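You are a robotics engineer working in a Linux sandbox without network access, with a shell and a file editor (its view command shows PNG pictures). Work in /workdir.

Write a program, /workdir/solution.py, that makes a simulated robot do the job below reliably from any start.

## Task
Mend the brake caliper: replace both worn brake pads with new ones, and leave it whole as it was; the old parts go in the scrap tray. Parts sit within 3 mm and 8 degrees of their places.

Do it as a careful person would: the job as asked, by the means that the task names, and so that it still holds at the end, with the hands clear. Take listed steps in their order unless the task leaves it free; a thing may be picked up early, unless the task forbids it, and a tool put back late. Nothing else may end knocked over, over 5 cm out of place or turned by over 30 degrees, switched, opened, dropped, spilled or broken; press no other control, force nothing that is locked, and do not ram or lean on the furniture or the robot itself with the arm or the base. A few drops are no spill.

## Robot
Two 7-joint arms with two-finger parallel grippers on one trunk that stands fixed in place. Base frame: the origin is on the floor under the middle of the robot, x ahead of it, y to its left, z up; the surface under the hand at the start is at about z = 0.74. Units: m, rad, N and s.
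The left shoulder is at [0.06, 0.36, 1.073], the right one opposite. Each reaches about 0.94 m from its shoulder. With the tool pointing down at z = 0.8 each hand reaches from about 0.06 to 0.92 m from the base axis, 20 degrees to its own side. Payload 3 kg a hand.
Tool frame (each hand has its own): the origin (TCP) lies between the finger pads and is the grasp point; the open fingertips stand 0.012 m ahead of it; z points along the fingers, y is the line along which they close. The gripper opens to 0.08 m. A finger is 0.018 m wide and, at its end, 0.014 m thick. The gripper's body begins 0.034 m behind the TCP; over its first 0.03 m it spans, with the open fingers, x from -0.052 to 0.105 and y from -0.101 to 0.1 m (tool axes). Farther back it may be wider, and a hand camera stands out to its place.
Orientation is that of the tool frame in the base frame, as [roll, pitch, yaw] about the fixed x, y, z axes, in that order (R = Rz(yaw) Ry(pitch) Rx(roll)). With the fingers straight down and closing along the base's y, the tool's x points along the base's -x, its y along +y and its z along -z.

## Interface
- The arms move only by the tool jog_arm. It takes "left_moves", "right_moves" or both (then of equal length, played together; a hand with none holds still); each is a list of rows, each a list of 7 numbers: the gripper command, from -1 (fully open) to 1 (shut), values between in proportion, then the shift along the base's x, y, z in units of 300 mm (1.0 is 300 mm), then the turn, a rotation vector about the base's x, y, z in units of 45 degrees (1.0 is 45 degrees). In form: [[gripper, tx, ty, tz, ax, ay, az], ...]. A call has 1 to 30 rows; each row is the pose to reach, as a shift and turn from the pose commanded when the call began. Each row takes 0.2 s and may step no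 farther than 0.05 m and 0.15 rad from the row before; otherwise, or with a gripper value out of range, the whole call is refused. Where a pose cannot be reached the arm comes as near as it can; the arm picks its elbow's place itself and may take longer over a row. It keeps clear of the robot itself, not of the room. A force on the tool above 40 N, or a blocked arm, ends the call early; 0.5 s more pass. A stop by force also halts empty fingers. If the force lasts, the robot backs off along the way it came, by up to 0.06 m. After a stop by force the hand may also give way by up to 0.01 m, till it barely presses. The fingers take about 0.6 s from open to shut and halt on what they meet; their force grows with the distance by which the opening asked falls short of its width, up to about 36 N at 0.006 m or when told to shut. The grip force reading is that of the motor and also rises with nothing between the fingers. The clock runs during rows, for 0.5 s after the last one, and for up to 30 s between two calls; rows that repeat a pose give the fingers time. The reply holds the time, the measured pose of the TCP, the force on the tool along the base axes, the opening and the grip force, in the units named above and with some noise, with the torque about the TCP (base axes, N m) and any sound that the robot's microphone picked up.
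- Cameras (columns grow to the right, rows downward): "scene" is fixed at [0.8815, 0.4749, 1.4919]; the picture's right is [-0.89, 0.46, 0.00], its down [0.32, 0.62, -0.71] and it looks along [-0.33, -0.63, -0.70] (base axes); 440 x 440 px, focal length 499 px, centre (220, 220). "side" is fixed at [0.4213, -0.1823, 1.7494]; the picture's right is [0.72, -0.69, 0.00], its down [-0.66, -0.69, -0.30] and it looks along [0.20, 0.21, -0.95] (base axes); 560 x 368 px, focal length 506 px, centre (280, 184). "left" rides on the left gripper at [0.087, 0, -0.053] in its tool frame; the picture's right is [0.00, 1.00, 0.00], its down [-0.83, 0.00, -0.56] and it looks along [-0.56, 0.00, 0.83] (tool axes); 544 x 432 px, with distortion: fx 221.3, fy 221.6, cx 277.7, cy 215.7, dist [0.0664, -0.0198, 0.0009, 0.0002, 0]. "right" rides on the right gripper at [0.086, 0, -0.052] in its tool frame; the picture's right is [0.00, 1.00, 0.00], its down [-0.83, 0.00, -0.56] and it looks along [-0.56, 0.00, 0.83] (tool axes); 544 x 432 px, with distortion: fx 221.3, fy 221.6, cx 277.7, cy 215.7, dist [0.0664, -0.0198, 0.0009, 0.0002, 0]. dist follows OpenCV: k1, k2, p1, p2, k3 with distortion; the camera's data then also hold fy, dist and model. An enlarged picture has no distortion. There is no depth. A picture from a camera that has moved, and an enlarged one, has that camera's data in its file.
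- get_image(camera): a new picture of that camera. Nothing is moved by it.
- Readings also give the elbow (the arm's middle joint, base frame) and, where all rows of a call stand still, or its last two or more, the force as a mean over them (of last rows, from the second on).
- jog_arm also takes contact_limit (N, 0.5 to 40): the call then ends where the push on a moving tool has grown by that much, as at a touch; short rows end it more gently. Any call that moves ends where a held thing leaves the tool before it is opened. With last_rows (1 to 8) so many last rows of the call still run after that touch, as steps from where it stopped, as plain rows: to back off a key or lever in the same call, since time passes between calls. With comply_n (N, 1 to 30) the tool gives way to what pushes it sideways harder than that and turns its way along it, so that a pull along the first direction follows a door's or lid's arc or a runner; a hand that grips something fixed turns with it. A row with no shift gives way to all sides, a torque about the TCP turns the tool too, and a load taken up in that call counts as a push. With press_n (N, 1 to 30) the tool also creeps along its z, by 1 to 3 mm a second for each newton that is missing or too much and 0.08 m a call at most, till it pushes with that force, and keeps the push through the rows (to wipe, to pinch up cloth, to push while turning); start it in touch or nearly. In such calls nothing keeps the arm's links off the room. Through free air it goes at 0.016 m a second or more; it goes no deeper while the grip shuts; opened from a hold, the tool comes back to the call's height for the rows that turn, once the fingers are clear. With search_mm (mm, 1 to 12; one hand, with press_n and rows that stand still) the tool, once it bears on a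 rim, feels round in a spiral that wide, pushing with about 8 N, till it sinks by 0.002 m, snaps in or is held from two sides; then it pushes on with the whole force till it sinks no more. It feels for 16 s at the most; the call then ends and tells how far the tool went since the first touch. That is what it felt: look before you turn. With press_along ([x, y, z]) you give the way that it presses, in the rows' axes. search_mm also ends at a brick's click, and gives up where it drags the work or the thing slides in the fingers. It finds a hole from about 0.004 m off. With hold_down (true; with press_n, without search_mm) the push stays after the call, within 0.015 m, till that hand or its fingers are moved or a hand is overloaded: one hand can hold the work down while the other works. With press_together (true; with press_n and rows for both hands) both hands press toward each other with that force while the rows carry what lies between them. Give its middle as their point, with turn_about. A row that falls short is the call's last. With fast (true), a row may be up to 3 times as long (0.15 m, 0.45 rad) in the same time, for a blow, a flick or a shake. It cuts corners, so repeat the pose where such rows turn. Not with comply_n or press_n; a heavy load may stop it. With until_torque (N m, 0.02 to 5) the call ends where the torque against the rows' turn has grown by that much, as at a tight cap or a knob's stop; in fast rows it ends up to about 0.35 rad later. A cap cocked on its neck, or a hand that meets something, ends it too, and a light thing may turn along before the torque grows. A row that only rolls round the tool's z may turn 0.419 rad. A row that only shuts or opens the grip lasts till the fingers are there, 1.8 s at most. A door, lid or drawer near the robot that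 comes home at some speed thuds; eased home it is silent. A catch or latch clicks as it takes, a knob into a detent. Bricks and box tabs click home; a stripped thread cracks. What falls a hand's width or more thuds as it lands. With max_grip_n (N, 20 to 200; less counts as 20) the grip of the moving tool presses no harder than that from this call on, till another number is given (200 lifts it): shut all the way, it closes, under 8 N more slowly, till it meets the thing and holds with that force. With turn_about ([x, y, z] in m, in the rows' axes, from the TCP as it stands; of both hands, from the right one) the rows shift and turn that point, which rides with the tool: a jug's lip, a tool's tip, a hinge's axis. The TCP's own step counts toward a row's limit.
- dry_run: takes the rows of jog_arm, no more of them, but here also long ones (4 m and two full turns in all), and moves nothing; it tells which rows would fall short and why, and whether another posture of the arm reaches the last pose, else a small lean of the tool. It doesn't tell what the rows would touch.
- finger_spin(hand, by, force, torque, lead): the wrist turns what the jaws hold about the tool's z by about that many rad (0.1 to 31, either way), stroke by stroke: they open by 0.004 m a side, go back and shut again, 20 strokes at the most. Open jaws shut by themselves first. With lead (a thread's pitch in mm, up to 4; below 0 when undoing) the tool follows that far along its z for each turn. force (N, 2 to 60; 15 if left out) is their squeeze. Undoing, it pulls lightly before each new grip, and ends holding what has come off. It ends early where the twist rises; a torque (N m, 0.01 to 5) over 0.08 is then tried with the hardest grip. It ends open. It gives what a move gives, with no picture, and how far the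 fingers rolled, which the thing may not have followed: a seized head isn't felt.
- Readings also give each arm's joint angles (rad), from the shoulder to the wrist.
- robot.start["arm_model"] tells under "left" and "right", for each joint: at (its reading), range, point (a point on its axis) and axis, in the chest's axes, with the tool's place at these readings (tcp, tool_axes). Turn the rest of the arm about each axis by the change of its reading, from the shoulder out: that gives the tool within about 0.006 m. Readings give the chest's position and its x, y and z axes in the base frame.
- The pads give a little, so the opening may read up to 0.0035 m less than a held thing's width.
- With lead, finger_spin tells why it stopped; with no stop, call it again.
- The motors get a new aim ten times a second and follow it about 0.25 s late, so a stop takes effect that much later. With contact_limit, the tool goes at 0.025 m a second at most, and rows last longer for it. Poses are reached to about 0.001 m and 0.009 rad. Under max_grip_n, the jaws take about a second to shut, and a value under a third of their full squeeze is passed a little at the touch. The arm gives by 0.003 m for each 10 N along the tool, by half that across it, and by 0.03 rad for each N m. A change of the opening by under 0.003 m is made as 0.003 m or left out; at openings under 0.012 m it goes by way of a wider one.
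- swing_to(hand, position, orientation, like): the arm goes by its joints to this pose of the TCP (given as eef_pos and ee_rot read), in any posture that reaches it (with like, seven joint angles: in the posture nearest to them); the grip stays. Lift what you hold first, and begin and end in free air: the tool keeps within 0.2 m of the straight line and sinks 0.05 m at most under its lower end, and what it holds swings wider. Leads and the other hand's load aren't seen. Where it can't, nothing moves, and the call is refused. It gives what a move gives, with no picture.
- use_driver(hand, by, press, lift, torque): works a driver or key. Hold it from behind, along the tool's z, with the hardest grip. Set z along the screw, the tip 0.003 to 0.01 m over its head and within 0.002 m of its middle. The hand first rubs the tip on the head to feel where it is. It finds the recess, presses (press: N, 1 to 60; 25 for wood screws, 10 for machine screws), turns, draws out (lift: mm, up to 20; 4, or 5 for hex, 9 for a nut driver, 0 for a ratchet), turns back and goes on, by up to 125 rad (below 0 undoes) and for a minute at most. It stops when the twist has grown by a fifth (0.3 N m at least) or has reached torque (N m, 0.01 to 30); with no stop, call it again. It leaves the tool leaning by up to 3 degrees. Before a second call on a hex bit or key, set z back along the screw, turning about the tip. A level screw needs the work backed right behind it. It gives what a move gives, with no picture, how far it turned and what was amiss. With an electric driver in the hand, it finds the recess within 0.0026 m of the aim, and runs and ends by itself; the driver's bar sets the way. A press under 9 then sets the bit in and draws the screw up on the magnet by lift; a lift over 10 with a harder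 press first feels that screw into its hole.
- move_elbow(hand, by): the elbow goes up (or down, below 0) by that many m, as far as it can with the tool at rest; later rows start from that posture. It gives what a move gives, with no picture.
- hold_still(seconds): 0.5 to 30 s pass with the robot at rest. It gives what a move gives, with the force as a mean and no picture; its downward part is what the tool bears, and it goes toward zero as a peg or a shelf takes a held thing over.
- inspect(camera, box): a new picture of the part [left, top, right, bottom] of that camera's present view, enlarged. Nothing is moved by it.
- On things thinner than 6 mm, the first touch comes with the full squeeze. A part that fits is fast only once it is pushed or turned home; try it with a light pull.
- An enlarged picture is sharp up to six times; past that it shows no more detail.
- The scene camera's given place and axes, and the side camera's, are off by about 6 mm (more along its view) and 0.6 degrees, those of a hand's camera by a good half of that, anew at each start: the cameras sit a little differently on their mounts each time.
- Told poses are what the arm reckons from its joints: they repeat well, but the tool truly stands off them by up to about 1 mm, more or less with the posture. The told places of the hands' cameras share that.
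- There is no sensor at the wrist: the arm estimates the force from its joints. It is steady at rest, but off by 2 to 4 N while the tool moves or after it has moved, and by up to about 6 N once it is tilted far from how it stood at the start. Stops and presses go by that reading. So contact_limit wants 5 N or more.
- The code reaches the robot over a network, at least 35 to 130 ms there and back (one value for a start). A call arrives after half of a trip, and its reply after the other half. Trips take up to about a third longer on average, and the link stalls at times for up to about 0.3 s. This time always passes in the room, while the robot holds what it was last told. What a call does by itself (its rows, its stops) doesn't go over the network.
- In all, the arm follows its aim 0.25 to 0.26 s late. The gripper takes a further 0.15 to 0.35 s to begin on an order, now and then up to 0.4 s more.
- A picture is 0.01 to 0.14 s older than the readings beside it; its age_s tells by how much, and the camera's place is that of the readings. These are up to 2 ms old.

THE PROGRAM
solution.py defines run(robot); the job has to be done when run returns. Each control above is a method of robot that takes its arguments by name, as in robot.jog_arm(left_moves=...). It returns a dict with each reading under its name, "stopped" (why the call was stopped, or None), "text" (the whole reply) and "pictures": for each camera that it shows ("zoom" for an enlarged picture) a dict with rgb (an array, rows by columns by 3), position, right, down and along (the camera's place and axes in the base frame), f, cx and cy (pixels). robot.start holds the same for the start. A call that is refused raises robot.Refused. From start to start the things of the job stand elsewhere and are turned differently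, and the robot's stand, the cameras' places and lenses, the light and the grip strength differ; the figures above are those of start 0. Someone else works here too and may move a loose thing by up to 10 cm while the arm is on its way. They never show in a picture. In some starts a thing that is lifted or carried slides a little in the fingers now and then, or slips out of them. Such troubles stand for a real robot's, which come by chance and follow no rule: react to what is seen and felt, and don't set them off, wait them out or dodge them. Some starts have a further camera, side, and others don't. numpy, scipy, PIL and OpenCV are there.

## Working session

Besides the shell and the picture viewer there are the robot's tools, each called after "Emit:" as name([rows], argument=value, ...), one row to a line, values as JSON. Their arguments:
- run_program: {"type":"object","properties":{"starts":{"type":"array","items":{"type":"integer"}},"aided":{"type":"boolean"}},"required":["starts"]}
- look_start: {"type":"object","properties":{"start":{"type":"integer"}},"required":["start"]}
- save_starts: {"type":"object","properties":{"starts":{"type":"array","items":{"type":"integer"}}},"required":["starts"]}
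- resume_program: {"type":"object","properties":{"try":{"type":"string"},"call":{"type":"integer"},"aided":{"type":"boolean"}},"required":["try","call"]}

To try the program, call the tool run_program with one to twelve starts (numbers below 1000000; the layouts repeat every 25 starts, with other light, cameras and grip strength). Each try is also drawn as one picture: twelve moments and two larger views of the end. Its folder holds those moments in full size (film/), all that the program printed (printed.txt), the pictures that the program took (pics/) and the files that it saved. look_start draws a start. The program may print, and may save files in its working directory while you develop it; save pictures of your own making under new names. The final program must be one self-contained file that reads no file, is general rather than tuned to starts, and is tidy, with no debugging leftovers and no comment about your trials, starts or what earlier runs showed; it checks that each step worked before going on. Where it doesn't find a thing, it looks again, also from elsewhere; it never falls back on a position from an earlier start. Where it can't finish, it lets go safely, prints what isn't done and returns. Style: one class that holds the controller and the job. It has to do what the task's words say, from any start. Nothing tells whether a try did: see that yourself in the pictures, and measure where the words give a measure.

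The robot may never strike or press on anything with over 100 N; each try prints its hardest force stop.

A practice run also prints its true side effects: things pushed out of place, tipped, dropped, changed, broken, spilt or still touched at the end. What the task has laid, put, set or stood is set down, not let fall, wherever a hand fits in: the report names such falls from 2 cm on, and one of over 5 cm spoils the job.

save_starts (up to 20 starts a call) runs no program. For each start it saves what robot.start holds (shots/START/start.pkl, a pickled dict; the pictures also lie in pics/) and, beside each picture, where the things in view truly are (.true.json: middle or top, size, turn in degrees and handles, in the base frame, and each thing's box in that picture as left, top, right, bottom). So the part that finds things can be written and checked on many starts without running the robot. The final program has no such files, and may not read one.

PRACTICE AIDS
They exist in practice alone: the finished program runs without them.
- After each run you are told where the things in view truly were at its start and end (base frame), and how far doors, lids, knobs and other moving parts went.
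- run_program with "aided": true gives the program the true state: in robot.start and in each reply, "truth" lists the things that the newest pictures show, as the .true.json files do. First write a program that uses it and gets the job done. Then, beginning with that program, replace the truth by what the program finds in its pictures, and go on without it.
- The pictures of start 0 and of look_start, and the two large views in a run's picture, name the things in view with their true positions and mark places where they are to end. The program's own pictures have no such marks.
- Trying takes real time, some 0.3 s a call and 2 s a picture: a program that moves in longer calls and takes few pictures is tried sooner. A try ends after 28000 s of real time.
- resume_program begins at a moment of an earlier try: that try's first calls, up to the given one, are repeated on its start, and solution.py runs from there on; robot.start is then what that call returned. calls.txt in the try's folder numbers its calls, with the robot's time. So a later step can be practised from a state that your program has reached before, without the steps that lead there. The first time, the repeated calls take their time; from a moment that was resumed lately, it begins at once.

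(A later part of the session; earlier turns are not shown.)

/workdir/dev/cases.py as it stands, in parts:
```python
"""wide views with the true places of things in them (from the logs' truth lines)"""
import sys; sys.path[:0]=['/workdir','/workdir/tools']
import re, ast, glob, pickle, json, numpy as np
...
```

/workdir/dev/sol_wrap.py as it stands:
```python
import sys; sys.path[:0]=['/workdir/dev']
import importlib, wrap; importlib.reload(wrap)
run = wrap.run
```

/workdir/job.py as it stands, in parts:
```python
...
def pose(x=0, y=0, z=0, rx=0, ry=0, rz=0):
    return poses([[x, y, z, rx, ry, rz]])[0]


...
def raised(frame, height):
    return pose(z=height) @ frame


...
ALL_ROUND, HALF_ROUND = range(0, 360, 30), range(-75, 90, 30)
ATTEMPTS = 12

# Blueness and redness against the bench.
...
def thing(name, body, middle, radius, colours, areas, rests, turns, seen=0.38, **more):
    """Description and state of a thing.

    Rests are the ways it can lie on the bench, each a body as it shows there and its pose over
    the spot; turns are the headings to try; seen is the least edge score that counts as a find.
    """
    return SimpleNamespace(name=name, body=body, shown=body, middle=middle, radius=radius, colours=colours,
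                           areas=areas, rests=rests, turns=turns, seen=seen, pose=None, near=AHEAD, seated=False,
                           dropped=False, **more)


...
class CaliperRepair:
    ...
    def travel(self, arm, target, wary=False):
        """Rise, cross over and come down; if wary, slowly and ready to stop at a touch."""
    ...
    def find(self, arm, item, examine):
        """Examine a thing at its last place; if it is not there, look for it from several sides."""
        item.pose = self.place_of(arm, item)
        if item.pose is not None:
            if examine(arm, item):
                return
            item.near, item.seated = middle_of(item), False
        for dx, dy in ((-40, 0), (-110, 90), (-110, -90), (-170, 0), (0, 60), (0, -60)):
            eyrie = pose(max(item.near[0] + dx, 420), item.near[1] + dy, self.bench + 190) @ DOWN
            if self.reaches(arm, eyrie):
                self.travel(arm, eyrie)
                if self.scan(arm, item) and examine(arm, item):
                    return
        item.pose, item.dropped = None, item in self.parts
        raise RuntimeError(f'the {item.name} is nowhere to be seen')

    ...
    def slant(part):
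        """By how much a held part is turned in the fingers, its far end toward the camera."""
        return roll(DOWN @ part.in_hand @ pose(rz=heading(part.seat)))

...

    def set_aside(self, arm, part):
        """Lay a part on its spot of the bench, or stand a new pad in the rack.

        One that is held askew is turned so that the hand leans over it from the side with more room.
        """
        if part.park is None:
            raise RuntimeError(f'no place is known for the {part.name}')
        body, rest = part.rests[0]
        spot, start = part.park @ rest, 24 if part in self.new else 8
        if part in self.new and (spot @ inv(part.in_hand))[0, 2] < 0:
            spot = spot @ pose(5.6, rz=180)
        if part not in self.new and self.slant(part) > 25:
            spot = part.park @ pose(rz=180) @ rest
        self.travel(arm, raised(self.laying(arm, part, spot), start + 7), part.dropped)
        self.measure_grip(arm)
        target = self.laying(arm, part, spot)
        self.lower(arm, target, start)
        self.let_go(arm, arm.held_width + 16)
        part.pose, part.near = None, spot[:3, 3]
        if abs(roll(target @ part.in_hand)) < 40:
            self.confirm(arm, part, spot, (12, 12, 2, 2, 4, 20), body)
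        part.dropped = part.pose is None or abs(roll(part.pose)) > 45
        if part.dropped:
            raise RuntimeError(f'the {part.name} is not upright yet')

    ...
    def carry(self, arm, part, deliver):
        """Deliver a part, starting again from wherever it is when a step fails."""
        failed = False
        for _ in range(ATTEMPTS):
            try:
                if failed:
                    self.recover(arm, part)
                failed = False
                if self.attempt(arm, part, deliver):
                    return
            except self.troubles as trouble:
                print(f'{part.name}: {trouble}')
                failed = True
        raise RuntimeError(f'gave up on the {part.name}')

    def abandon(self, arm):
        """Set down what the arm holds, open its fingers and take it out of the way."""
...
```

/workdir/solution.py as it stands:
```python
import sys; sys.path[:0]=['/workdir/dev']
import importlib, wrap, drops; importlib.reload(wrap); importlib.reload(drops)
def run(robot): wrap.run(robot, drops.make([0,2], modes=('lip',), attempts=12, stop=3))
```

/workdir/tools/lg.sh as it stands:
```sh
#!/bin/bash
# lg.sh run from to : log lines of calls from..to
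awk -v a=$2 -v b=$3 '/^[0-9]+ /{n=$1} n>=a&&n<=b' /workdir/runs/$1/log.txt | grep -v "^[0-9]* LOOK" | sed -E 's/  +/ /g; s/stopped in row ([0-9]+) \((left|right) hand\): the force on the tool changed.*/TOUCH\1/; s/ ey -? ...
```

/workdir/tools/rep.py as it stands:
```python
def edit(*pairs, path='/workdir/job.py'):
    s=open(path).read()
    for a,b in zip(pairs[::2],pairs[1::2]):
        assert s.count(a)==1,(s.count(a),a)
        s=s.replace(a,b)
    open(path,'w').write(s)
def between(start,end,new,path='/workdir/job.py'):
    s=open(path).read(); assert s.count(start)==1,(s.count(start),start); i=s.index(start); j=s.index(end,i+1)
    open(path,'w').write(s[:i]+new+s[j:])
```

Emit:
run_program(starts=[100,101,103,107,108,110], aided=true)

```text
start 100: the program ran to its end; ended at 378 s after 208 calls; force stops 0; side effects: none; picture: runs/037_start100/film.png
truly, at the start (base frame, m): new brake pad middle [0.629, 0.209, 0.776], turned -90.0 degrees; new brake pad middle [0.629, 0.141, 0.776], turned -90.0 degrees; dust cover middle [0.655, -0.06, 0.828], turned -90.0 degrees; scrap tray top [0.645, -0.325, 0.744], turned -90.0 degrees; scrap tray middle [0.645, -0.325, 0.754], turned -90.0 degrees
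truly, at the end (base frame, m): new brake pad middle [0.629, 0.209, 0.776], turned -90.0 degrees; new brake pad middle [0.629, 0.141, 0.776], turned -90.0 degrees; pad spring middle [0.471, -0.34, 0.746], turned -90.0 degrees; pad pin middle [0.471, -0.252, 0.745], turned -90.0 degrees; dust cover middle [0.466, -0.43, 0.758], turned 91.0 degrees; worn brake pad middle [0.646, -0.06, 0.8], turned -90.0 degrees; worn brake pad middle [0.664, -0.06, 0.8], turned 90.0 degrees; scrap tray top [0.645, -0.325, 0.744], turned -90.0 degrees; scrap tray middle [0.645, -0.325, 0.754], turned -90.0 degrees; black plug middle [0.527, -0.635, 0.746], turned -180.0 degrees; blue plug middle [0.459, -0.65, 0.746], turned -180.0 degrees; yellow plug middle [0.597, -0.645, 0.746], turned -180.0 degrees
ok 0 cover [20-123] at -62 0 50 > -201 0 -52 y0 t180 rrr |  is not upright yet
ok 2 spring [153-206] at -44 -1 37 > -78 0 -63 y0 t0 rr

start 101: the program ran to its end; ended at 778 s after 443 calls; force stops 0; side effects: none; picture: runs/037_start101/film.png
truly, at the start (base frame, m): new brake pad middle [0.729, 0.259, 0.776], turned -90.0 degrees; new brake pad middle [0.729, 0.191, 0.776], turned -90.0 degrees; dust cover middle [0.755, -0.01, 0.828], turned -90.0 degrees; scrap tray top [0.745, -0.275, 0.744], turned -90.0 degrees; scrap tray middle [0.745, -0.275, 0.754], turned -90.0 degrees
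truly, at the end (base frame, m): new brake pad middle [0.729, 0.259, 0.776], turned -90.0 degrees; new brake pad middle [0.729, 0.191, 0.776], turned -90.0 degrees; pad spring middle [0.573, -0.29, 0.746], turned 90.0 degrees; pad pin middle [0.569, -0.198, 0.745], turned -90.0 degrees; dust cover middle [0.563, -0.381, 0.758], turned -90.0 degrees; worn brake pad middle [0.746, -0.01, 0.8], turned -90.0 degrees; worn brake pad middle [0.764, -0.01, 0.8], turned 90.0 degrees; scrap tray top [0.734, -0.274, 0.744], turned -90.0 degrees; blue plug middle [0.559, -0.6, 0.746], turned -180.0 degrees; scrap tray middle [0.734, -0.274, 0.754], turned -90.0 degrees; black plug middle [0.627, -0.585, 0.746], turned -180.0 degrees
ok 0 cover [20-127] at -59 1 50 > -114 -23 -51 y10 t180 rrr |  is not upright yet
ok 2 spring [156-437] at -45 0 38 > -163 23 -62 y6 t180 rrPrr |  is not upright yet; fingers missed ; stopped in row 10 (right h; something lies under

start 103: the program ran to its end; ended at 6053 s after 650 calls; force stops 0; side effects: pad cover on the floor; picture: runs/037_start103/film.png
truly, at the start (base frame, m): new brake pad middle [0.579, 0.209, 0.776], turned -90.0 degrees; new brake pad middle [0.579, 0.141, 0.776], turned -90.0 degrees; dust cover middle [0.605, -0.06, 0.828], turned -90.0 degrees; scrap tray top [0.595, -0.325, 0.744], turned -90.0 degrees; scrap tray middle [0.595, -0.325, 0.754], turned -90.0 degrees
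truly, at the end (base frame, m): new brake pad middle [0.579, 0.209, 0.776], turned -90.0 degrees; new brake pad middle [0.579, 0.141, 0.776], turned -90.0 degrees; pad spring middle [0.42, -0.34, 0.746], turned -90.0 degrees; pad pin middle [0.421, -0.249, 0.745], turned -90.0 degrees; dust cover middle [-0.233, -0.425, 0.018], turned 146.0 degrees; worn brake pad middle [0.596, -0.06, 0.8], turned -90.0 degrees; worn brake pad middle [0.614, -0.06, 0.8], turned 90.0 degrees; scrap tray top [0.595, -0.325, 0.744], turned -90.0 degrees; scrap tray middle [0.595, -0.325, 0.754], turned -90.0 degrees; black plug middle [0.477, -0.635, 0.746], turned -180.0 degrees; blue plug middle [0.409, -0.65, 0.746], turned -180.0 degrees; yellow plug middle [0.547, -0.645, 0.746], turned -180.0 degrees
FAIL 0 cover [20-571] at -58 2 49 > -142 -1 -51 y6 t180 rr |  is not upright yet;  is nowhere to be seen; there is no room to take 
ok 2 spring [596-648] at -44 0 38 > -137 1 -63 y9 t0 rr

start 107: the program ran to its end; ended at 4384 s after 654 calls; force stops 0; side effects: pad cover on the floor; picture: runs/037_start107/film.png
truly, at the start (base frame, m): new brake pad middle [0.629, 0.359, 0.776], turned -90.0 degrees; new brake pad middle [0.629, 0.291, 0.776], turned -90.0 degrees; dust cover middle [0.655, 0.09, 0.828], turned -90.0 degrees; scrap tray top [0.645, -0.175, 0.744], turned -90.0 degrees; scrap tray middle [0.645, -0.175, 0.754], turned -90.0 degrees
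truly, at the end (base frame, m): new brake pad middle [0.629, 0.359, 0.776], turned -90.0 degrees; new brake pad middle [0.63, 0.291, 0.776], turned -90.0 degrees; pad spring middle [0.471, 0.371, 0.746], turned -90.0 degrees; pad pin middle [0.47, 0.282, 0.745], turned -90.0 degrees; dust cover middle [0.235, 0.46, 0.018], turned -89.0 degrees; worn brake pad middle [0.646, 0.09, 0.8], turned -90.0 degrees; worn brake pad middle [0.664, 0.09, 0.8], turned 90.0 degrees; scrap tray top [0.645, -0.175, 0.744], turned -90.0 degrees; scrap tray middle [0.645, -0.175, 0.754], turned -90.0 degrees; black plug middle [0.527, -0.485, 0.746], turned -180.0 degrees; blue plug middle [0.459, -0.5, 0.746], turned -180.0 degrees; yellow plug middle [0.597, -0.495, 0.746], turned -180.0 degrees
FAIL 0 cover [20-571] at -54 0 50 > -124 0 -51 y1 t180 rr |  is not upright yet; there is no room to take ;  is nowhere to be seen
ok 2 spring [596-650] at -47 0 37 > -71 0 -63 y9 t0 rr

start 108: the program ran to its end; ended at 485 s after 301 calls; force stops 0; side effects: none; picture: runs/037_start108/film.png
truly, at the start (base frame, m): new brake pad middle [0.729, 0.309, 0.776], turned -90.0 degrees; new brake pad middle [0.729, 0.241, 0.776], turned -90.0 degrees; dust cover middle [0.755, 0.04, 0.828], turned -90.0 degrees; scrap tray top [0.745, -0.225, 0.744], turned -90.0 degrees; scrap tray middle [0.745, -0.225, 0.754], turned -90.0 degrees
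truly, at the end (base frame, m): new brake pad middle [0.73, 0.309, 0.776], turned -90.0 degrees; new brake pad middle [0.729, 0.241, 0.776], turned -90.0 degrees; pad spring middle [0.574, 0.319, 0.746], turned 90.0 degrees; pad pin middle [0.572, 0.231, 0.745], turned -90.0 degrees; dust cover middle [0.564, 0.406, 0.758], turned -89.0 degrees; worn brake pad middle [0.746, 0.04, 0.8], turned -90.0 degrees; worn brake pad middle [0.764, 0.04, 0.8], turned 90.0 degrees; scrap tray top [0.745, -0.225, 0.744], turned -90.0 degrees; blue plug middle [0.559, -0.55, 0.746], turned -180.0 degrees; black plug middle [0.627, -0.535, 0.746], turned -180.0 degrees; scrap tray middle [0.745, -0.225, 0.754], turned -90.0 degrees
ok 0 cover [20-120] at -46 0 51 > -119 6 -50 y12 t180 rrr |  is not upright yet
ok 2 spring [149-295] at -50 0 39 > -143 10 -62 y145 t90 rrr |  does not show in fingers;  is not upright yet

start 110: the program ran to its end; ended at 6984 s after 813 calls; force stops 0; side effects: pad cover on the floor; picture: runs/037_start110/film.png
truly, at the start (base frame, m): new brake pad middle [0.579, 0.309, 0.776], turned -90.0 degrees; new brake pad middle [0.579, 0.241, 0.776], turned -90.0 degrees; dust cover middle [0.605, 0.04, 0.828], turned -90.0 degrees; scrap tray top [0.595, -0.225, 0.744], turned -90.0 degrees; scrap tray middle [0.595, -0.225, 0.754], turned -90.0 degrees; leaflet middle [0.839, -0.014, 0.873], turned -95.0 degrees
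truly, at the end (base frame, m): new brake pad middle [0.579, 0.309, 0.776], turned -90.0 degrees; new brake pad middle [0.579, 0.241, 0.776], turned -90.0 degrees; pad spring middle [0.42, 0.32, 0.746], turned -90.0 degrees; pad pin middle [0.42, 0.23, 0.744], turned -90.0 degrees; dust cover middle [0.287, 0.522, 0.018], turned -72.0 degrees; worn brake pad middle [0.596, 0.04, 0.8], turned -90.0 degrees; worn brake pad middle [0.614, 0.04, 0.8], turned 90.0 degrees; scrap tray top [0.595, -0.225, 0.744], turned -90.0 degrees; scrap tray middle [0.595, -0.225, 0.754], turned -90.0 degrees; black plug middle [0.477, -0.535, 0.746], turned -180.0 degrees; blue plug middle [0.409, -0.55, 0.746], turned -180.0 degrees; yellow plug middle [0.547, -0.545, 0.746], turned -180.0 degrees
FAIL 0 cover [21-712] at -50 0 50 > -148 1 -51 y-1 t180 rrr |  is not upright yet; there is no room to take ;  is nowhere to be seen
ok 2 spring [737-811] at -48 0 38 > -135 2 -63 y37 t0 rrr | stopped in row 6 (left han
```

```bash
cd /workdir; for r in 103 107; do tools/lg.sh 037_start$r 45 100 125 | grep -E "grasp [lr]|lower|let_go|T dust|PRINT|thud|measure_grip" | head -12 | sed 's/attempt\///'; echo; done;  tools/lg.sh 037_start100 45 125 125 | grep -E "lower|T dust|PRINT|thud|measure_grip" | head -12 | sed 's/attempt\///'
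```

```text
54 grasp r t 84.8 [469.7 -60.4 774.9 0.2 28.9 5.6] F [0. 0.1 2. ] w 79.5 g 0 
55 grasp r t 86.4 [469.7 -60.5 774.8 0.2 28.9 5.6] F [-0.1 0.1 2. ] w 61.2 g 37 
56 grasp r t 87.4 [469.7 -60.5 774.8 0.2 28.9 5.6] F [-0.1 0.2 2. ] w 61.2 g 37 
 T dust cover (0.415, -0.43, 0.798) 90.0 103
 fit v6 measure_grip COVER 0.77 [ 432.5 -432.8 801.3 180. 77.7 0.2] d [-0.3 0.3 -0.2 -0.3 0.5 -0.1]
72 set_aside/lower r t 107.6 [ 430.1 -430.4 799.7 0.1 -48.9 -179.9] F [-1.3 -0.3 3.3] w 61.2 g 37 
73 set_aside/lower r t 109.5 [ 430.1 -430.3 791.7 0.1 -48.9 -179.9] F [-0.2 -0.1 3.2] w 61.2 g 37 TOUCH6
74 set_aside/let_go/open_to r t 111.1 [ 430.1 -430.2 791.7 0.1 -48.9 -179.9] F [-0.3 -0.1 3.3] w 77.2 g 0 heard: thud
75 set_aside/let_go r t 112.5 [ 466.4 -429.4 823.2 0.1 -48.9 -179.9] F [-0.9 -0.3 2.6] w 77.2 g 0 
PRINT dust cover: the dust cover is not upright yet
76 recover/let_go/open_to r t 113.8 [ 466.3 -429.7 823.1 0.1 -48.9 -179.9] F [-0.4 -0.5 2.3] w 80.0 g 0 
77 recover/let_go r t 114.8 [ 489.2 -429.9 842.7 0.1 -48.8 -179.9] F [-1.9 -0.2 2.3] w 80.0 g 0 

58 grasp l t 92.3 [524.1 90.6 775.2 0.4 -23.9 0.8] F [-0.8 -0.2 -0.7] w 79.6 g 0 
59 grasp l t 94.1 [524.1 90.5 775.4 0.4 -23.9 0.8] F [-0.7 -0.2 -0.8] w 61.3 g 32 
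60 grasp l t 95.1 [524.1 90.5 775.4 0.4 -23.9 0.8] F [-0.7 -0.3 -0.8] w 61.3 g 32 
 T dust cover (0.465, 0.461, 0.799) -90.0 84
 fit v7 measure_grip COVER 0.77 [482.1 460.8 796.2 -3.2 -83.8 3.1] d [0.1 0.5 0.3 0.2 0.3 0.4]
75 set_aside/lower l t 112.2 [483.7 459.8 795.8 2.1 71.9 1.6] F [-2.2 -0.4 0.9] w 61.3 g 32 
76 set_aside/lower l t 114.0 [483.6 460.1 787.2 1.9 72. 1.5] F [-2. 0.2 2.8] w 61.3 g 32 TOUCH6
77 set_aside/let_go/open_to l t 115.7 [483.6 460.1 787.2 2. 72. 1.5] F [-2. 0.4 2.7] w 77.2 g 0 heard: thud, thud
78 set_aside/let_go l t 117.1 [528.2 459.6 802. 2. 72. 1.5] F [-2.4 -0.6 1.2] w 77.2 g 0 
PRINT dust cover: the dust cover is not upright yet
79 recover/let_go/open_to l t 118.5 [528.2 459.7 802. 2. 72. 1.5] F [-2.4 -0.4 1.3] w 80.0 g 0 
80 recover/let_go l t 119.6 [557. 459.5 811.6 2. 71.9 1.5] F [-3.3 1.5 0.6] w 80.0 g 0 

 T dust cover (0.475, -0.43, 0.801) 90.0 87
 fit v8 measure_grip COVER 0.79 [ 491.3 -427.8 801. -6.1 86.9 174.3] d [ 3.5 0.3 -9.2 0.2 -2.5 -0.4]
79 set_aside/lower r t 171.4 [ 472.5 -429.4 795.2 1.3 -46.1 179.6] F [ 2. -0.2 -1.2] w 61.7 g 30 
80 set_aside/lower r t 173.2 [ 472.5 -429.8 787.4 1.2 -46. 179.6] F [ 1.1 -2. 0.7] w 61.7 g 30 TOUCH6
PRINT dust cover: the dust cover is not upright yet
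 T dust cover (0.466, -0.43, 0.782) 90.0 90
 T dust cover (0.47, -0.431, 0.782) 90.0 12
 fit v11 measure_grip COVER 0.73 [ 473.2 -430.6 764.1 0.3 -11.6 0.1] d [ 0.4 -0.2 0.8 -0.3 0.1 -0.2]
119 set_aside/lower r t 251.7 [ 482.7 -429.6 776. -0.8 53.8 -0.2] F [ 1.7 -1.2 -0.5] w 61.7 g 30 
120 set_aside/lower r t 253.5 [ 482.7 -429.9 768.3 -0.6 54. -0. ] F [ 1.3 -1.3 1.8] w 61.7 g 30 TOUCH6
 T dust cover (0.466, -0.43, 0.758) 91.0 0
```

```bash
cd /workdir; cat > /tmp/p.py <<'E'
import sys; sys.path[:0]=['/workdir/tools']
from rep import *
between('''    def set_aside(self, arm, part):''','''        self.travel(arm, raised(self.laying''','''    def resting_pose(self, part):
        """How a held part is to stand on its spot.

        If it is held askew, it is turned so that the hand leans over it from the side with more
        room. A cover that cannot be righted in one go is stood on its end, or left on its back.
        """
        if part.park is None:
            raise RuntimeError(f'no place is known for the {part.name}')
        rest, askew = part.rests[0][1], self.slant(part)
        if part in self.new:
            return part.park @ rest @ pose(5.6, rz=180) if (part.park @ inv(part.in_hand))[0, 2] < 0 else part.park @ rest
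        tilt = 0 if part is not self.cover or abs(askew) < 100 else 93 if abs(askew) < 136 else 180
        return part.park @ pose(z=12, ry=np.sign(askew) * tilt, rz=180 * (askew > 25 and tilt < 180)) @ pose(z=-12) @ rest

    def set_aside(self, arm, part):
        """Lay a part on its spot of the bench, or stand a new pad in the rack."""
        spot, start = self.resting_pose(part), 24 if part in self.new else 8
''')
edit('''            return part.park @ rest @ pose(5.6, rz=180) if (part.park @ inv(part.in_hand))[0, 2] < 0 else part.park @ rest
''','''            leans_back = (part.park @ inv(part.in_hand))[0, 2] < 0
            return part.park @ rest @ pose(5.6 * leans_back, rz=180 * leans_back)
''',
'''        return part.park @ pose(z=12, ry=np.sign(askew) * tilt, rz=180 * (askew > 25 and tilt < 180)) @ pose(z=-12) @ rest
''','''        turn = 180 * (askew > 25 and tilt < 180)
        return part.park @ pose(z=12, ry=np.sign(askew) * tilt, rz=turn) @ pose(z=-12) @ rest
''',
"(12, 12, 2, 2, 4, 20), body)","(12, 12, 2, 2, 4, 20), part.rests[0][0])",
"ATTEMPTS = 12\n","ATTEMPTS, SEARCHES = 12, 3      # how often a step is begun, and a lost part sought, at the most\n",
"dropped=False, **more)","dropped=False, searches=0, **more)",
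"        item.pose, item.dropped = None, item in self.parts\n","        item.pose, item.dropped, item.searches = None, item in self.parts, item.searches + 1\n",
'''                failed = True
        raise''','''                failed = True
            if max(part.searches, self.tray.searches) >= SEARCHES:
                break
        raise''')
E
python3 /tmp/p.py; awk 'length>120{print FILENAME": "FNR}' job.py; python3 -c "import job"; nproc; cp dev/sol_wrap.py solution.py
```

```text
2
```

Emit:
run_program(starts=[125,126,127,128,129,130,131,132,133,134,135,136], aided=true)

```text
start 125: the program ran to its end; ended at 438 s after 375 calls; force stops 0; side effects: none; picture: runs/038_start125/film.png
truly, at the start (base frame, m): new brake pad middle [0.629, 0.209, 0.776], turned -90.0 degrees; new brake pad middle [0.629, 0.141, 0.776], turned -90.0 degrees; dust cover middle [0.655, -0.06, 0.828], turned -90.0 degrees; scrap tray top [0.645, -0.325, 0.744], turned -90.0 degrees; scrap tray middle [0.645, -0.325, 0.754], turned -90.0 degrees
truly, at the end (base frame, m): new brake pad middle [0.662, -0.06, 0.8], turned 90.0 degrees; new brake pad middle [0.649, -0.06, 0.8], turned -90.0 degrees; dust cover middle [0.655, -0.06, 0.828], turned -90.0 degrees; worn brake pad middle [0.643, -0.359, 0.746], turned -90.0 degrees; worn brake pad middle [0.642, -0.29, 0.746], turned 90.0 degrees; scrap tray top [0.645, -0.325, 0.744], turned -90.0 degrees; scrap tray middle [0.645, -0.325, 0.754], turned -90.0 degrees; black plug middle [0.527, -0.635, 0.746], turned -180.0 degrees; blue plug middle [0.459, -0.65, 0.746], turned -180.0 degrees; yellow plug middle [0.597, -0.645, 0.746], turned -180.0 degrees

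start 126: the program ran to its end; ended at 452 s after 374 calls; force stops 0; side effects: none; picture: runs/038_start126/film.png
truly, at the start (base frame, m): new brake pad middle [0.729, 0.259, 0.776], turned -90.0 degrees; new brake pad middle [0.729, 0.191, 0.776], turned -90.0 degrees; dust cover middle [0.755, -0.01, 0.828], turned -90.0 degrees; scrap tray top [0.745, -0.275, 0.744], turned -90.0 degrees; scrap tray middle [0.745, -0.275, 0.754], turned -90.0 degrees
truly, at the end (base frame, m): new brake pad middle [0.749, -0.009, 0.8], turned -90.0 degrees; new brake pad middle [0.762, -0.01, 0.8], turned 90.0 degrees; dust cover middle [0.755, -0.01, 0.828], turned -90.0 degrees; worn brake pad middle [0.743, -0.31, 0.746], turned -90.0 degrees; worn brake pad middle [0.742, -0.24, 0.746], turned 90.0 degrees; scrap tray top [0.745, -0.275, 0.744], turned -90.0 degrees; blue plug middle [0.559, -0.6, 0.746], turned -180.0 degrees; black plug middle [0.627, -0.585, 0.746], turned -180.0 degrees; scrap tray middle [0.745, -0.275, 0.754], turned -90.0 degrees

start 127: the program ran to its end; ended at 410 s after 322 calls; force stops 3, the hardest at 47 N; side effects: none; picture: runs/038_start127/film.png
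truly, at the start (base frame, m): new brake pad middle [0.729, 0.259, 0.776], turned -90.0 degrees; new brake pad middle [0.729, 0.191, 0.776], turned -90.0 degrees; dust cover middle [0.755, -0.01, 0.828], turned -90.0 degrees; scrap tray top [0.745, -0.275, 0.744], turned -90.0 degrees
truly, at the end (base frame, m): new brake pad middle [0.608, 0.081, 0.744], turned 89.0 degrees; new brake pad middle [0.761, -0.01, 0.8], turned 90.0 degrees; pad spring middle [0.569, -0.289, 0.746], turned -90.0 degrees; pad pin middle [0.571, -0.202, 0.745], turned -90.0 degrees; dust cover middle [0.57, -0.38, 0.758], turned -90.0 degrees; worn brake pad middle [0.74, -0.311, 0.746], turned -90.0 degrees; worn brake pad middle [0.741, -0.24, 0.746], turned 90.0 degrees; scrap tray top [0.745, -0.275, 0.744], turned -90.0 degrees; blue plug middle [0.559, -0.6, 0.746], turned -180.0 degrees; black plug middle [0.627, -0.585, 0.746], turned -180.0 degrees; scrap tray middle [0.745, -0.275, 0.754], turned -90.0 degrees
[228] far new pad: stopped in row 3 (left hand): the force on the tool passed its limit at 47 N (the readings are fr
[267] far new pad: the hand falls short of its aim
[271] far new pad: the hand falls short of its aim
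[276] far new pad: the hand falls short of its aim
[280] far new pad: the hand falls short of its aim
[284] far new pad: stopped in row 1 (left hand): the force on the tool passed its limit at 46 N (the readings are fr
[288] far new pad: the hand falls short of its aim
[292] far new pad: the hand falls short of its aim
[296] far new pad: the hand falls short of its aim
[300] far new pad: the hand falls short of its aim
[304] far new pad: stopped in row 1 (left hand): the force on the tool passed its limit at 47 N (the readings are fr
[308] far new pad: the hand falls short of its aim
[308] Stopped: gave up on the far new pad. Not done: fit the far new pad, fit the near new pad, refit the pad spring, refit the pad pin, refit the dust cover

start 128: the program ran to its end; ended at 426 s after 361 calls; force stops 0; side effects: none; picture: runs/038_start128/film.png
truly, at the start (base frame, m): new brake pad middle [0.579, 0.209, 0.776], turned -90.0 degrees; new brake pad middle [0.579, 0.141, 0.776], turned -90.0 degrees; dust cover middle [0.605, -0.06, 0.828], turned -90.0 degrees; scrap tray top [0.595, -0.325, 0.744], turned -90.0 degrees; scrap tray middle [0.595, -0.325, 0.754], turned -90.0 degrees
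truly, at the end (base frame, m): new brake pad middle [0.599, -0.059, 0.8], turned -90.0 degrees; new brake pad middle [0.611, -0.06, 0.8], turned 90.0 degrees; dust cover middle [0.605, -0.06, 0.828], turned -90.0 degrees; worn brake pad middle [0.59, -0.36, 0.746], turned -90.0 degrees; worn brake pad middle [0.589, -0.29, 0.746], turned 90.0 degrees; scrap tray top [0.595, -0.325, 0.744], turned -90.0 degrees; scrap tray middle [0.595, -0.325, 0.754], turned -90.0 degrees; black plug middle [0.477, -0.635, 0.746], turned -180.0 degrees; blue plug middle [0.409, -0.65, 0.746], turned -180.0 degrees; yellow plug middle [0.547, -0.645, 0.746], turned -180.0 degrees

start 129: the program ran to its end; ended at 515 s after 392 calls; force stops 0; side effects: none; picture: runs/038_start129/film.png
truly, at the start (base frame, m): new brake pad middle [0.579, 0.209, 0.776], turned -90.0 degrees; new brake pad middle [0.579, 0.141, 0.776], turned -90.0 degrees; dust cover middle [0.605, -0.06, 0.828], turned -90.0 degrees; scrap tray top [0.595, -0.325, 0.744], turned -90.0 degrees; leaflet middle [0.833, 0.021, 0.873], turned -86.0 degrees; scrap tray middle [0.595, -0.325, 0.754], turned -90.0 degrees
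truly, at the end (base frame, m): new brake pad middle [0.599, -0.06, 0.8], turned -90.0 degrees; new brake pad middle [0.612, -0.06, 0.8], turned 90.0 degrees; dust cover middle [0.605, -0.06, 0.829], turned -90.0 degrees; worn brake pad middle [0.588, -0.359, 0.746], turned -90.0 degrees; worn brake pad middle [0.589, -0.29, 0.746], turned 90.0 degrees; scrap tray top [0.595, -0.325, 0.744], turned -90.0 degrees; scrap tray middle [0.595, -0.325, 0.754], turned -90.0 degrees; black plug middle [0.477, -0.635, 0.746], turned -180.0 degrees; blue plug middle [0.409, -0.65, 0.746], turned -180.0 degrees; yellow plug middle [0.547, -0.645, 0.746], turned -180.0 degrees
[60] pad pin: stopped in row 2 (right hand): the held thing left the tool; the commanded pose is now the measured o

start 130: the program ran to its end; ended at 459 s after 372 calls; force stops 0; side effects: none; picture: runs/038_start130/film.png
truly, at the start (base frame, m): new brake pad middle [0.679, 0.259, 0.776], turned -90.0 degrees; new brake pad middle [0.679, 0.191, 0.776], turned -90.0 degrees; dust cover middle [0.705, -0.01, 0.828], turned -90.0 degrees; scrap tray top [0.695, -0.275, 0.744], turned -90.0 degrees; scrap tray middle [0.695, -0.275, 0.754], turned -90.0 degrees
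truly, at the end (base frame, m): new brake pad middle [0.698, -0.01, 0.8], turned -90.0 degrees; new brake pad middle [0.712, -0.01, 0.8], turned 90.0 degrees; dust cover middle [0.705, -0.01, 0.828], turned -90.0 degrees; worn brake pad middle [0.69, -0.311, 0.746], turned -90.0 degrees; worn brake pad middle [0.688, -0.241, 0.746], turned 90.0 degrees; scrap tray top [0.695, -0.275, 0.744], turned -90.0 degrees; scrap tray middle [0.695, -0.275, 0.754], turned -90.0 degrees; blue plug middle [0.509, -0.6, 0.746], turned -180.0 degrees; black plug middle [0.577, -0.585, 0.746], turned -180.0 degrees; yellow plug middle [0.647, -0.595, 0.746], turned -180.0 degrees

start 131: the program ran to its end; ended at 425 s after 357 calls; force stops 0; side effects: none; picture: runs/038_start131/film.png
truly, at the start (base frame, m): new brake pad middle [0.579, 0.259, 0.776], turned -90.0 degrees; new brake pad middle [0.579, 0.191, 0.776], turned -90.0 degrees; dust cover middle [0.605, -0.01, 0.828], turned -90.0 degrees; scrap tray top [0.595, -0.275, 0.744], turned -90.0 degrees; scrap tray middle [0.595, -0.275, 0.754], turned -90.0 degrees; leaflet middle [0.841, -0.075, 0.873], turned -84.0 degrees
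truly, at the end (base frame, m): new brake pad middle [0.599, -0.01, 0.8], turned -90.0 degrees; new brake pad middle [0.611, -0.01, 0.8], turned 90.0 degrees; dust cover middle [0.605, -0.01, 0.828], turned -90.0 degrees; worn brake pad middle [0.59, -0.31, 0.746], turned -90.0 degrees; worn brake pad middle [0.591, -0.24, 0.746], turned 90.0 degrees; scrap tray top [0.595, -0.275, 0.744], turned -90.0 degrees; scrap tray middle [0.595, -0.275, 0.754], turned -90.0 degrees; black plug middle [0.477, -0.585, 0.746], turned -180.0 degrees; blue plug middle [0.409, -0.6, 0.746], turned -180.0 degrees; yellow plug middle [0.547, -0.595, 0.746], turned -180.0 degrees

start 132: the program ran to its end; ended at 435 s after 366 calls; force stops 0; side effects: none; picture: runs/038_start132/film.png
truly, at the start (base frame, m): new brake pad middle [0.629, 0.359, 0.776], turned -90.0 degrees; new brake pad middle [0.629, 0.291, 0.776], turned -90.0 degrees; dust cover middle [0.655, 0.09, 0.828], turned -90.0 degrees; scrap tray top [0.645, -0.175, 0.744], turned -90.0 degrees; scrap tray middle [0.645, -0.175, 0.754], turned -90.0 degrees
truly, at the end (base frame, m): new brake pad middle [0.648, 0.09, 0.8], turned -90.0 degrees; new brake pad middle [0.661, 0.09, 0.8], turned 90.0 degrees; dust cover middle [0.655, 0.09, 0.829], turned -90.0 degrees; worn brake pad middle [0.639, -0.209, 0.746], turned -90.0 degrees; worn brake pad middle [0.637, -0.14, 0.746], turned 90.0 degrees; scrap tray top [0.645, -0.175, 0.744], turned -90.0 degrees; scrap tray middle [0.645, -0.175, 0.754], turned -90.0 degrees; black plug middle [0.527, -0.485, 0.746], turned -180.0 degrees; blue plug middle [0.459, -0.5, 0.746], turned -180.0 degrees; yellow plug middle [0.597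, -0.495, 0.746], turned -180.0 degrees

start 133: the program ran to its end; ended at 433 s after 356 calls; force stops 0; side effects: none; picture: runs/038_start133/film.png
truly, at the start (base frame, m): new brake pad middle [0.729, 0.309, 0.776], turned -90.0 degrees; new brake pad middle [0.729, 0.241, 0.776], turned -90.0 degrees; dust cover middle [0.755, 0.04, 0.828], turned -90.0 degrees; scrap tray top [0.745, -0.225, 0.744], turned -90.0 degrees; scrap tray middle [0.745, -0.225, 0.754], turned -90.0 degrees; black plug middle [0.627, -0.535, 0.746], turned -180.0 degrees; yellow plug middle [0.697, -0.545, 0.746], turned -180.0 degrees; blue plug middle [0.559, -0.55, 0.746], turned -180.0 degrees
truly, at the end (base frame, m): new brake pad middle [0.749, 0.04, 0.8], turned -90.0 degrees; new brake pad middle [0.762, 0.04, 0.8], turned 90.0 degrees; dust cover middle [0.755, 0.04, 0.828], turned -90.0 degrees; worn brake pad middle [0.737, -0.259, 0.746], turned -89.0 degrees; worn brake pad middle [0.738, -0.189, 0.746], turned 90.0 degrees; scrap tray top [0.745, -0.225, 0.744], turned -90.0 degrees; blue plug middle [0.559, -0.55, 0.746], turned -180.0 degrees; black plug middle [0.627, -0.535, 0.746], turned -180.0 degrees; scrap tray middle [0.745, -0.225, 0.754], turned -90.0 degrees

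start 134: the program ran to its end; ended at 436 s after 366 calls; force stops 0; side effects: none; picture: runs/038_start134/film.png
truly, at the start (base frame, m): new brake pad middle [0.679, 0.259, 0.776], turned -90.0 degrees; new brake pad middle [0.679, 0.191, 0.776], turned -90.0 degrees; dust cover middle [0.705, -0.01, 0.828], turned -90.0 degrees; scrap tray top [0.695, -0.275, 0.744], turned -90.0 degrees; scrap tray middle [0.695, -0.275, 0.754], turned -90.0 degrees
truly, at the end (base frame, m): new brake pad middle [0.698, -0.01, 0.8], turned -90.0 degrees; new brake pad middle [0.712, -0.01, 0.8], turned 90.0 degrees; dust cover middle [0.705, -0.01, 0.828], turned -90.0 degrees; worn brake pad middle [0.689, -0.309, 0.746], turned -90.0 degrees; worn brake pad middle [0.689, -0.24, 0.746], turned 91.0 degrees; scrap tray top [0.695, -0.275, 0.744], turned -90.0 degrees; scrap tray middle [0.695, -0.275, 0.754], turned -90.0 degrees; blue plug middle [0.509, -0.6, 0.746], turned -180.0 degrees; black plug middle [0.577, -0.585, 0.746], turned -180.0 degrees; yellow plug middle [0.647, -0.595, 0.746], turned -180.0 degrees

start 135: the program ran to its end; ended at 717 s after 553 calls; force stops 0; side effects: none; picture: runs/038_start135/film.png
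truly, at the start (base frame, m): new brake pad middle [0.579, 0.309, 0.776], turned -90.0 degrees; new brake pad middle [0.579, 0.241, 0.776], turned -90.0 degrees; dust cover middle [0.605, 0.04, 0.828], turned -90.0 degrees; scrap tray top [0.595, -0.225, 0.744], turned -90.0 degrees; scrap tray middle [0.595, -0.225, 0.754], turned -90.0 degrees; leaflet middle [0.839, -0.014, 0.873], turned -95.0 degrees
truly, at the end (base frame, m): new brake pad middle [0.445, 0.129, 0.744], turned -90.0 degrees; new brake pad middle [0.611, 0.04, 0.8], turned 90.0 degrees; dust cover middle [0.42, 0.409, 0.758], turned -90.0 degrees; worn brake pad middle [0.589, -0.26, 0.746], turned -90.0 degrees; worn brake pad middle [0.586, -0.189, 0.746], turned 90.0 degrees; scrap tray top [0.595, -0.225, 0.744], turned -90.0 degrees; scrap tray middle [0.595, -0.225, 0.754], turned -90.0 degrees; black plug middle [0.477, -0.535, 0.746], turned -180.0 degrees; blue plug middle [0.409, -0.55, 0.746], turned -180.0 degrees; yellow plug middle [0.547, -0.545, 0.746], turned -180.0 degrees
[37] dust cover: stopped in row 5 (left hand): the held thing left the tool; the commanded pose is now the measured
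[60] dust cover: stopped in row 5 (left hand): the held thing left the tool; the commanded pose is now the measured
[172] near worn pad: stopped in row 8 (right hand): the held thing left the tool; the commanded pose is now the meas
[311] near new pad: stopped in row 3 (left hand): the held thing left the tool; the commanded pose is now the measur
[384] near new pad: something lies under the near new pad
[401] near new pad: something lies under the near new pad
[418] near new pad: something lies under the near new pad
[435] near new pad: something lies under the near new pad
[452] near new pad: something lies under the near new pad
[469] near new pad: something lies under the near new pad
[486] near new pad: something lies under the near new pad
[503] near new pad: something lies under the near new pad
[520] near new pad: something lies under the near new pad
[537] near new pad: something lies under the near new pad
[537] Stopped: gave up on the near new pad. Not done: fit the near new pad, refit the pad spring, refit the pad pin, refit the dust cover

start 136: the program ran to its end; ended at 449 s after 377 calls; force stops 0; side effects: none; picture: runs/038_start136/film.png
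truly, at the start (base frame, m): new brake pad middle [0.579, 0.359, 0.776], turned -90.0 degrees; new brake pad middle [0.579, 0.291, 0.776], turned -90.0 degrees; dust cover middle [0.605, 0.09, 0.828], turned -90.0 degrees; scrap tray top [0.595, -0.175, 0.744], turned -90.0 degrees; scrap tray middle [0.595, -0.175, 0.754], turned -90.0 degrees
truly, at the end (base frame, m): new brake pad middle [0.599, 0.09, 0.8], turned -90.0 degrees; new brake pad middle [0.611, 0.09, 0.8], turned 90.0 degrees; dust cover middle [0.605, 0.09, 0.828], turned -90.0 degrees; worn brake pad middle [0.589, -0.21, 0.746], turned -90.0 degrees; worn brake pad middle [0.588, -0.14, 0.746], turned 90.0 degrees; scrap tray top [0.595, -0.175, 0.744], turned -90.0 degrees; scrap tray middle [0.595, -0.175, 0.754], turned -90.0 degrees; black plug middle [0.477, -0.485, 0.746], turned -180.0 degrees; blue plug middle [0.409, -0.5, 0.746], turned -180.0 degrees; yellow plug middle [0.547, -0.495, 0.746], turned -180.0 degrees
```

```bash
cd /workdir; tools/lg.sh 038_start127 214 240 175 | sed 's/attempt\///' | grep -v -E "recognise \S+ (0\.[0-5]|-)" | head -36
```

```text
214 repair/fit_pad/slide_in/line_up/travel/glide/tuck l t 262.6 [ 631.5 190. 895.3 -0. -10.6 -179.9] F [ 0.8 1.2 -1.8] w 19.7 g 43 left hand out of reach, approached a
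215 repair/fit_pad/slide_in/line_up/travel/glide l t 265.8 [631.2 89.9 894.8 -0. -0.2 -90.4] F [-0.1 0.8 -0.4] w 19.7 g 43 
216 repair/fit_pad/slide_in/line_up/travel/glide l t 269.0 [630.8 -9.1 895.7 -0.4 -7.9 -0.2] F [ 1.1 2. -1.9] w 19.7 g 43 
217 repair/fit_pad/slide_in/line_up/travel/glide l t 271.1 [764.2 -10.1 895.9 -0.3 -7.9 0.2] F [ 0.6 -2. -3.7] w 19.7 g 43 
218 repair/fit_pad/slide_in/line_up/travel/glide l t 271.9 [764.3 -10.5 886.4 -0.3 -7.9 0.2] F [ 0.9 -1. -0.9] w 19.7 g 43 
 T new brake pad (0.761, -0.011, 0.861) 90.0 1
 fit v27 measure_grip NEW_PAD 0.60 [ 764.8 -10.4 871.4 1.1 0. -179.8] d [-0.5 -0.2 -0.1 1. -0. -0.3]
 fit v27 line_up CALIPER 0.54 [755.6 -9.5 810.7 -0. 0.2 -0.1] d [ 0.2 0. 0.2 0. -0. -0. ]
220 repair/fit_pad/slide_in/approach l t 273.1 [763.1 -9.6 876.2 0.8 -7.8 -0.5] F [ 0.9 -2. -0.6] w 19.7 g 43 
221 repair/fit_pad/slide_in/approach l t 273.9 [764. -10. 871.3 0.8 -7.8 0.1] F [ 1.4 -0.8 -0.7] w 19.7 g 43 
222 repair/fit_pad/slide_in/approach l t 274.9 [763.7 -9.8 867.8 0.8 -7.8 0.1] F [ 0.8 0.7 -1.1] w 19.7 g 43 
223 repair/fit_pad/slide_in l t 278.4 [764.6 -9.5 825.3 0.7 -7.7 -0.2] F [ 1.8 -2.3 1.5] w 19.7 g 43 
224 repair/fit_pad/shift l t 279.2 [764.6 -9.5 825.3 0.7 -7.7 -0.2] F [ 2.3 -2.6 0.4] w 19.7 g 43 
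225 repair/fit_pad/shift l t 280.0 [764.8 -9.6 825.1 0.8 -7.6 -0.3] F [-0.4 -1.2 1.4] w 19.7 g 42 
226 repair/fit_pad/shift l t 281.0 [764.9 -9.6 825.1 0.8 -7.5 -0.4] F [-2. -0.1 4.5] w 19.7 g 43 
227 repair/fit_pad/leave_seated/let_go/open_to l t 287.6 [764.8 -10. 825.1 0.7 -7.6 -0.3] F [-1. -2.6 1. ] w 24.3 g 0 
228 repair/fit_pad/leave_seated/let_go l t 288.8 [763.2 -8.2 830.6 0.6 -7.6 -0.3] F [-0.3 0.9 -1.3] w 24.6 g 0 stopped in row 3 (left hand): the force on the tool pass
PRINT far new pad: stopped in row 3 (left hand): the force on the tool passed its limit at 47 N (the readings are from after the stop); the commanded pose is now the measured 
229 repair/recover/let_go/open_to l t 291.0 [763.3 -7.8 827.1 0.9 -7.5 -0.4] F [-0.5 1.8 -0.9] w 29.4 g 0 
230 repair/recover/let_go l t 292.0 [759.1 -10.3 856. 0.7 -7.8 -0.3] F [ 0.9 0.6 -2.9] w 29.7 g 0 
231 repair/use/stand_by/travel/glide r t 292.8 [ 449.5 -349.5 1039. 0.1 0.1 0.1] F [ 1.4 -1.6 -0.6] w 31.9 g 0 
233 repair/find/examine/travel/glide l t 296.0 [748.9 89.5 854.2 0.1 0. -90.3] F [ 0.8 -0.7 -1.1] w 37.5 g 0 
234 repair/find/examine/travel/glide l t 299.2 [738. 188.4 852. 0.4 -11.1 179.8] F [ 0.2 0.1 -1.5] w 37.5 g 0 
235 repair/find/examine/travel/glide l t 300.1 [738. 188.8 844.8 0.3 -11.1 180. ] F [ 0.9 -0.7 0.1] w 37.5 g 0 
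 T new brake pad (0.762, -0.009, 0.8) 90.0 1
 fit v28 best_within RACKED_PAD 0.14 [738.7 190.5 785.6 -0.2 0.4 5. ] d [11.5 0.8 -0.2 0. -2.3 5. ]
 fit v28 best_within RACKED_PAD 0.26 [744.3 192.2 783.5 -11.1 27.2 2.6] d [ 11.9 0. -0.9 -10.7 24.5 3.2]
238 repair/find/travel/glide l t 305.0 [738. 188.7 926. 0.4 -11. 180. ] F [ 0.1 0.6 -2.8] w 37.5 g 0 
239 repair/find/travel/glide l t 308.1 [712.7 188.6 926.8 0.1 -0.1 -89.9] F [ 0.3 0.4 -1.5] w 37.5 g 0 
240 repair/find/travel/glide l t 311.3 [687.4 188.5 926.1 -0.1 -0.2 0.1] F [ 1.4 -0.5 -1.2] w 37.5 g 0 
```

```bash
cd /workdir; tools/lg.sh 038_start135 366 386 150 | sed 's/attempt\///' | grep -v -E "recognise \S+ (0\.[0-5]|-)" | head -24; grep -E "RACKED_PAD +0\.[5-9]" runs/038_start135/log.txt | sed -E 's/  +/ /g' | cut -c1-100
```

```text
366 repair/set_aside/travel/glide l t 505.7 [448.8 173.7 873.4 0.2 -4.2 -0.2] F [ 0.1 -0.6 -1.5] w 43.2 g 35 
367 repair/set_aside/travel/glide l t 506.7 [458.3 195.1 873. 0.3 -17. -0. ] F [ 0.6 0. -0.3] w 43.2 g 36 
368 repair/set_aside/travel/glide l t 509.4 [469.4 217.9 872.9 0.1 -30. -0.2] F [-0.5 -1.4 0.4] w 43.2 g 34 
369 repair/set_aside/travel/glide l t 510.3 [475.8 231.4 873.3 -0.1 -37.9 -0.1] F [2.9 0.4 0.9] w 43.2 g 35 left hand out of reach, approached
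370 repair/set_aside/travel/glide l t 511.1 [476.7 232.4 872.8 0. -38.4 -0.1] F [ 1.2 -2. -0.9] w 43.2 g 35 left hand out of reach, approached
371 repair/set_aside/travel/glide l t 512.0 [516.6 235.3 874.5 0.2 -40.6 -0.3] F [ 2.6 -0.3 -1.1] w 43.2 g 35 left hand out of reach, approach
372 repair/set_aside/travel/glide l t 512.8 [518.7 235.6 872.1 0.3 -40.6 -0.3] F [ 1.9 -1.4 0. ] w 43.2 g 35 left hand out of reach, approache
 T new brake pad (0.53, 0.236, 0.867) -91.0 2
 fit v39 measure_grip NEW_PAD 0.83 [527.8 235.6 876.9 -0.2 3.3 -0. ] d [-0. -0.4 0.4 0.4 -4.9 -0.1]
374 dry_run left hand would fall short: row 1, 2 (row 1: joint 6 at its end (1 is at the shoulder); short by 0.076 m and 0.07 rad; another posture of 
375 dry_run left hand would fall short: row 1, 2 (row 1: joint 6 at its end (1 is at the shoulder); short by 0.067 m and 0.035 rad; another posture of
377 repair/set_aside/lower l t 514.8 [560.9 239.8 807.3 0.2 -32. -0.1] F [ 1.3 0.6 -0.5] w 43.2 g 35 
378 repair/set_aside/lower l t 517.3 [561.2 240.1 794.6 0.2 -32. -0.1] F [0.1 0.2 0. ] w 43.2 g 35 TOUCH10
379 repair/set_aside/lower l t 518.1 [560.6 240.1 806.6 0.8 -31.4 -0.5] F [ 2.3 0.3 -0.2] w 43.2 g 35 
380 repair/set_aside/lower l t 520.6 [561.2 240.3 794.1 0.5 -31.9 -0.3] F [-0.1 -1.4 -0.8] w 43.2 g 35 TOUCH10
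381 repair/set_aside/lower l t 521.4 [559.3 239.3 806.9 0.6 -31.8 -0.3] F [ 1.2 1. -1.5] w 43.2 g 35 
382 repair/set_aside/lower l t 524.0 [559. 239.3 794.2 0.5 -31.9 -0.3] F [ 0.8 2.6 -0.8] w 43.2 g 35 TOUCH10
383 repair/set_aside/lower l t 524.7 [562.5 241.2 806.5 0.5 -31.8 -0.3] F [ 1.7 0.4 -2.3] w 43.2 g 35 
384 repair/set_aside/lower l t 527.3 [562.9 241. 794.3 0.5 -31.9 -0.3] F [0.1 1.6 2.3] w 43.2 g 35 TOUCH10
PRINT near new pad: something lies under the near new pad
385 repair/recover/withdraw/shift l t 529.7 [574.9 240.9 852.7 0.5 -31.9 -0.3] F [ 1.3 1.2 -1.1] w 43.2 g 35 
386 dry_run left hand would fall short: row 1, 2 (row 1: joint 6 at its end (1 is at the shoulder); short by 0.029 m and 0.105 rad; another posture of
 fit v30 recognise RACKED_PAD 0.64 [577.7 240.9 785.6 -0. 2.8 0. ] d [-5.7 0.3 -0.4 -0. 2.8 0. ]
 fit v31 best_within RACKED_PAD 0.67 [575.4 240.3 785.7 -0.1 2.7 0. ] d [-2.3 -0.6 0.1 -0.1 -0. -0. 
 fit v34 recognise RACKED_PAD 0.56 [577.1 309.2 785.7 0. 2.7 0.2] d [-6.8 -1.4 -0.3 0. 2.7 0.2]
 fit v35 best_within RACKED_PAD 0.61 [577.2 308.9 786. 0.1 2.4 -0.1] d [ 0.3 -0.3 0.3 0.1 -0.4 -0.3]
```

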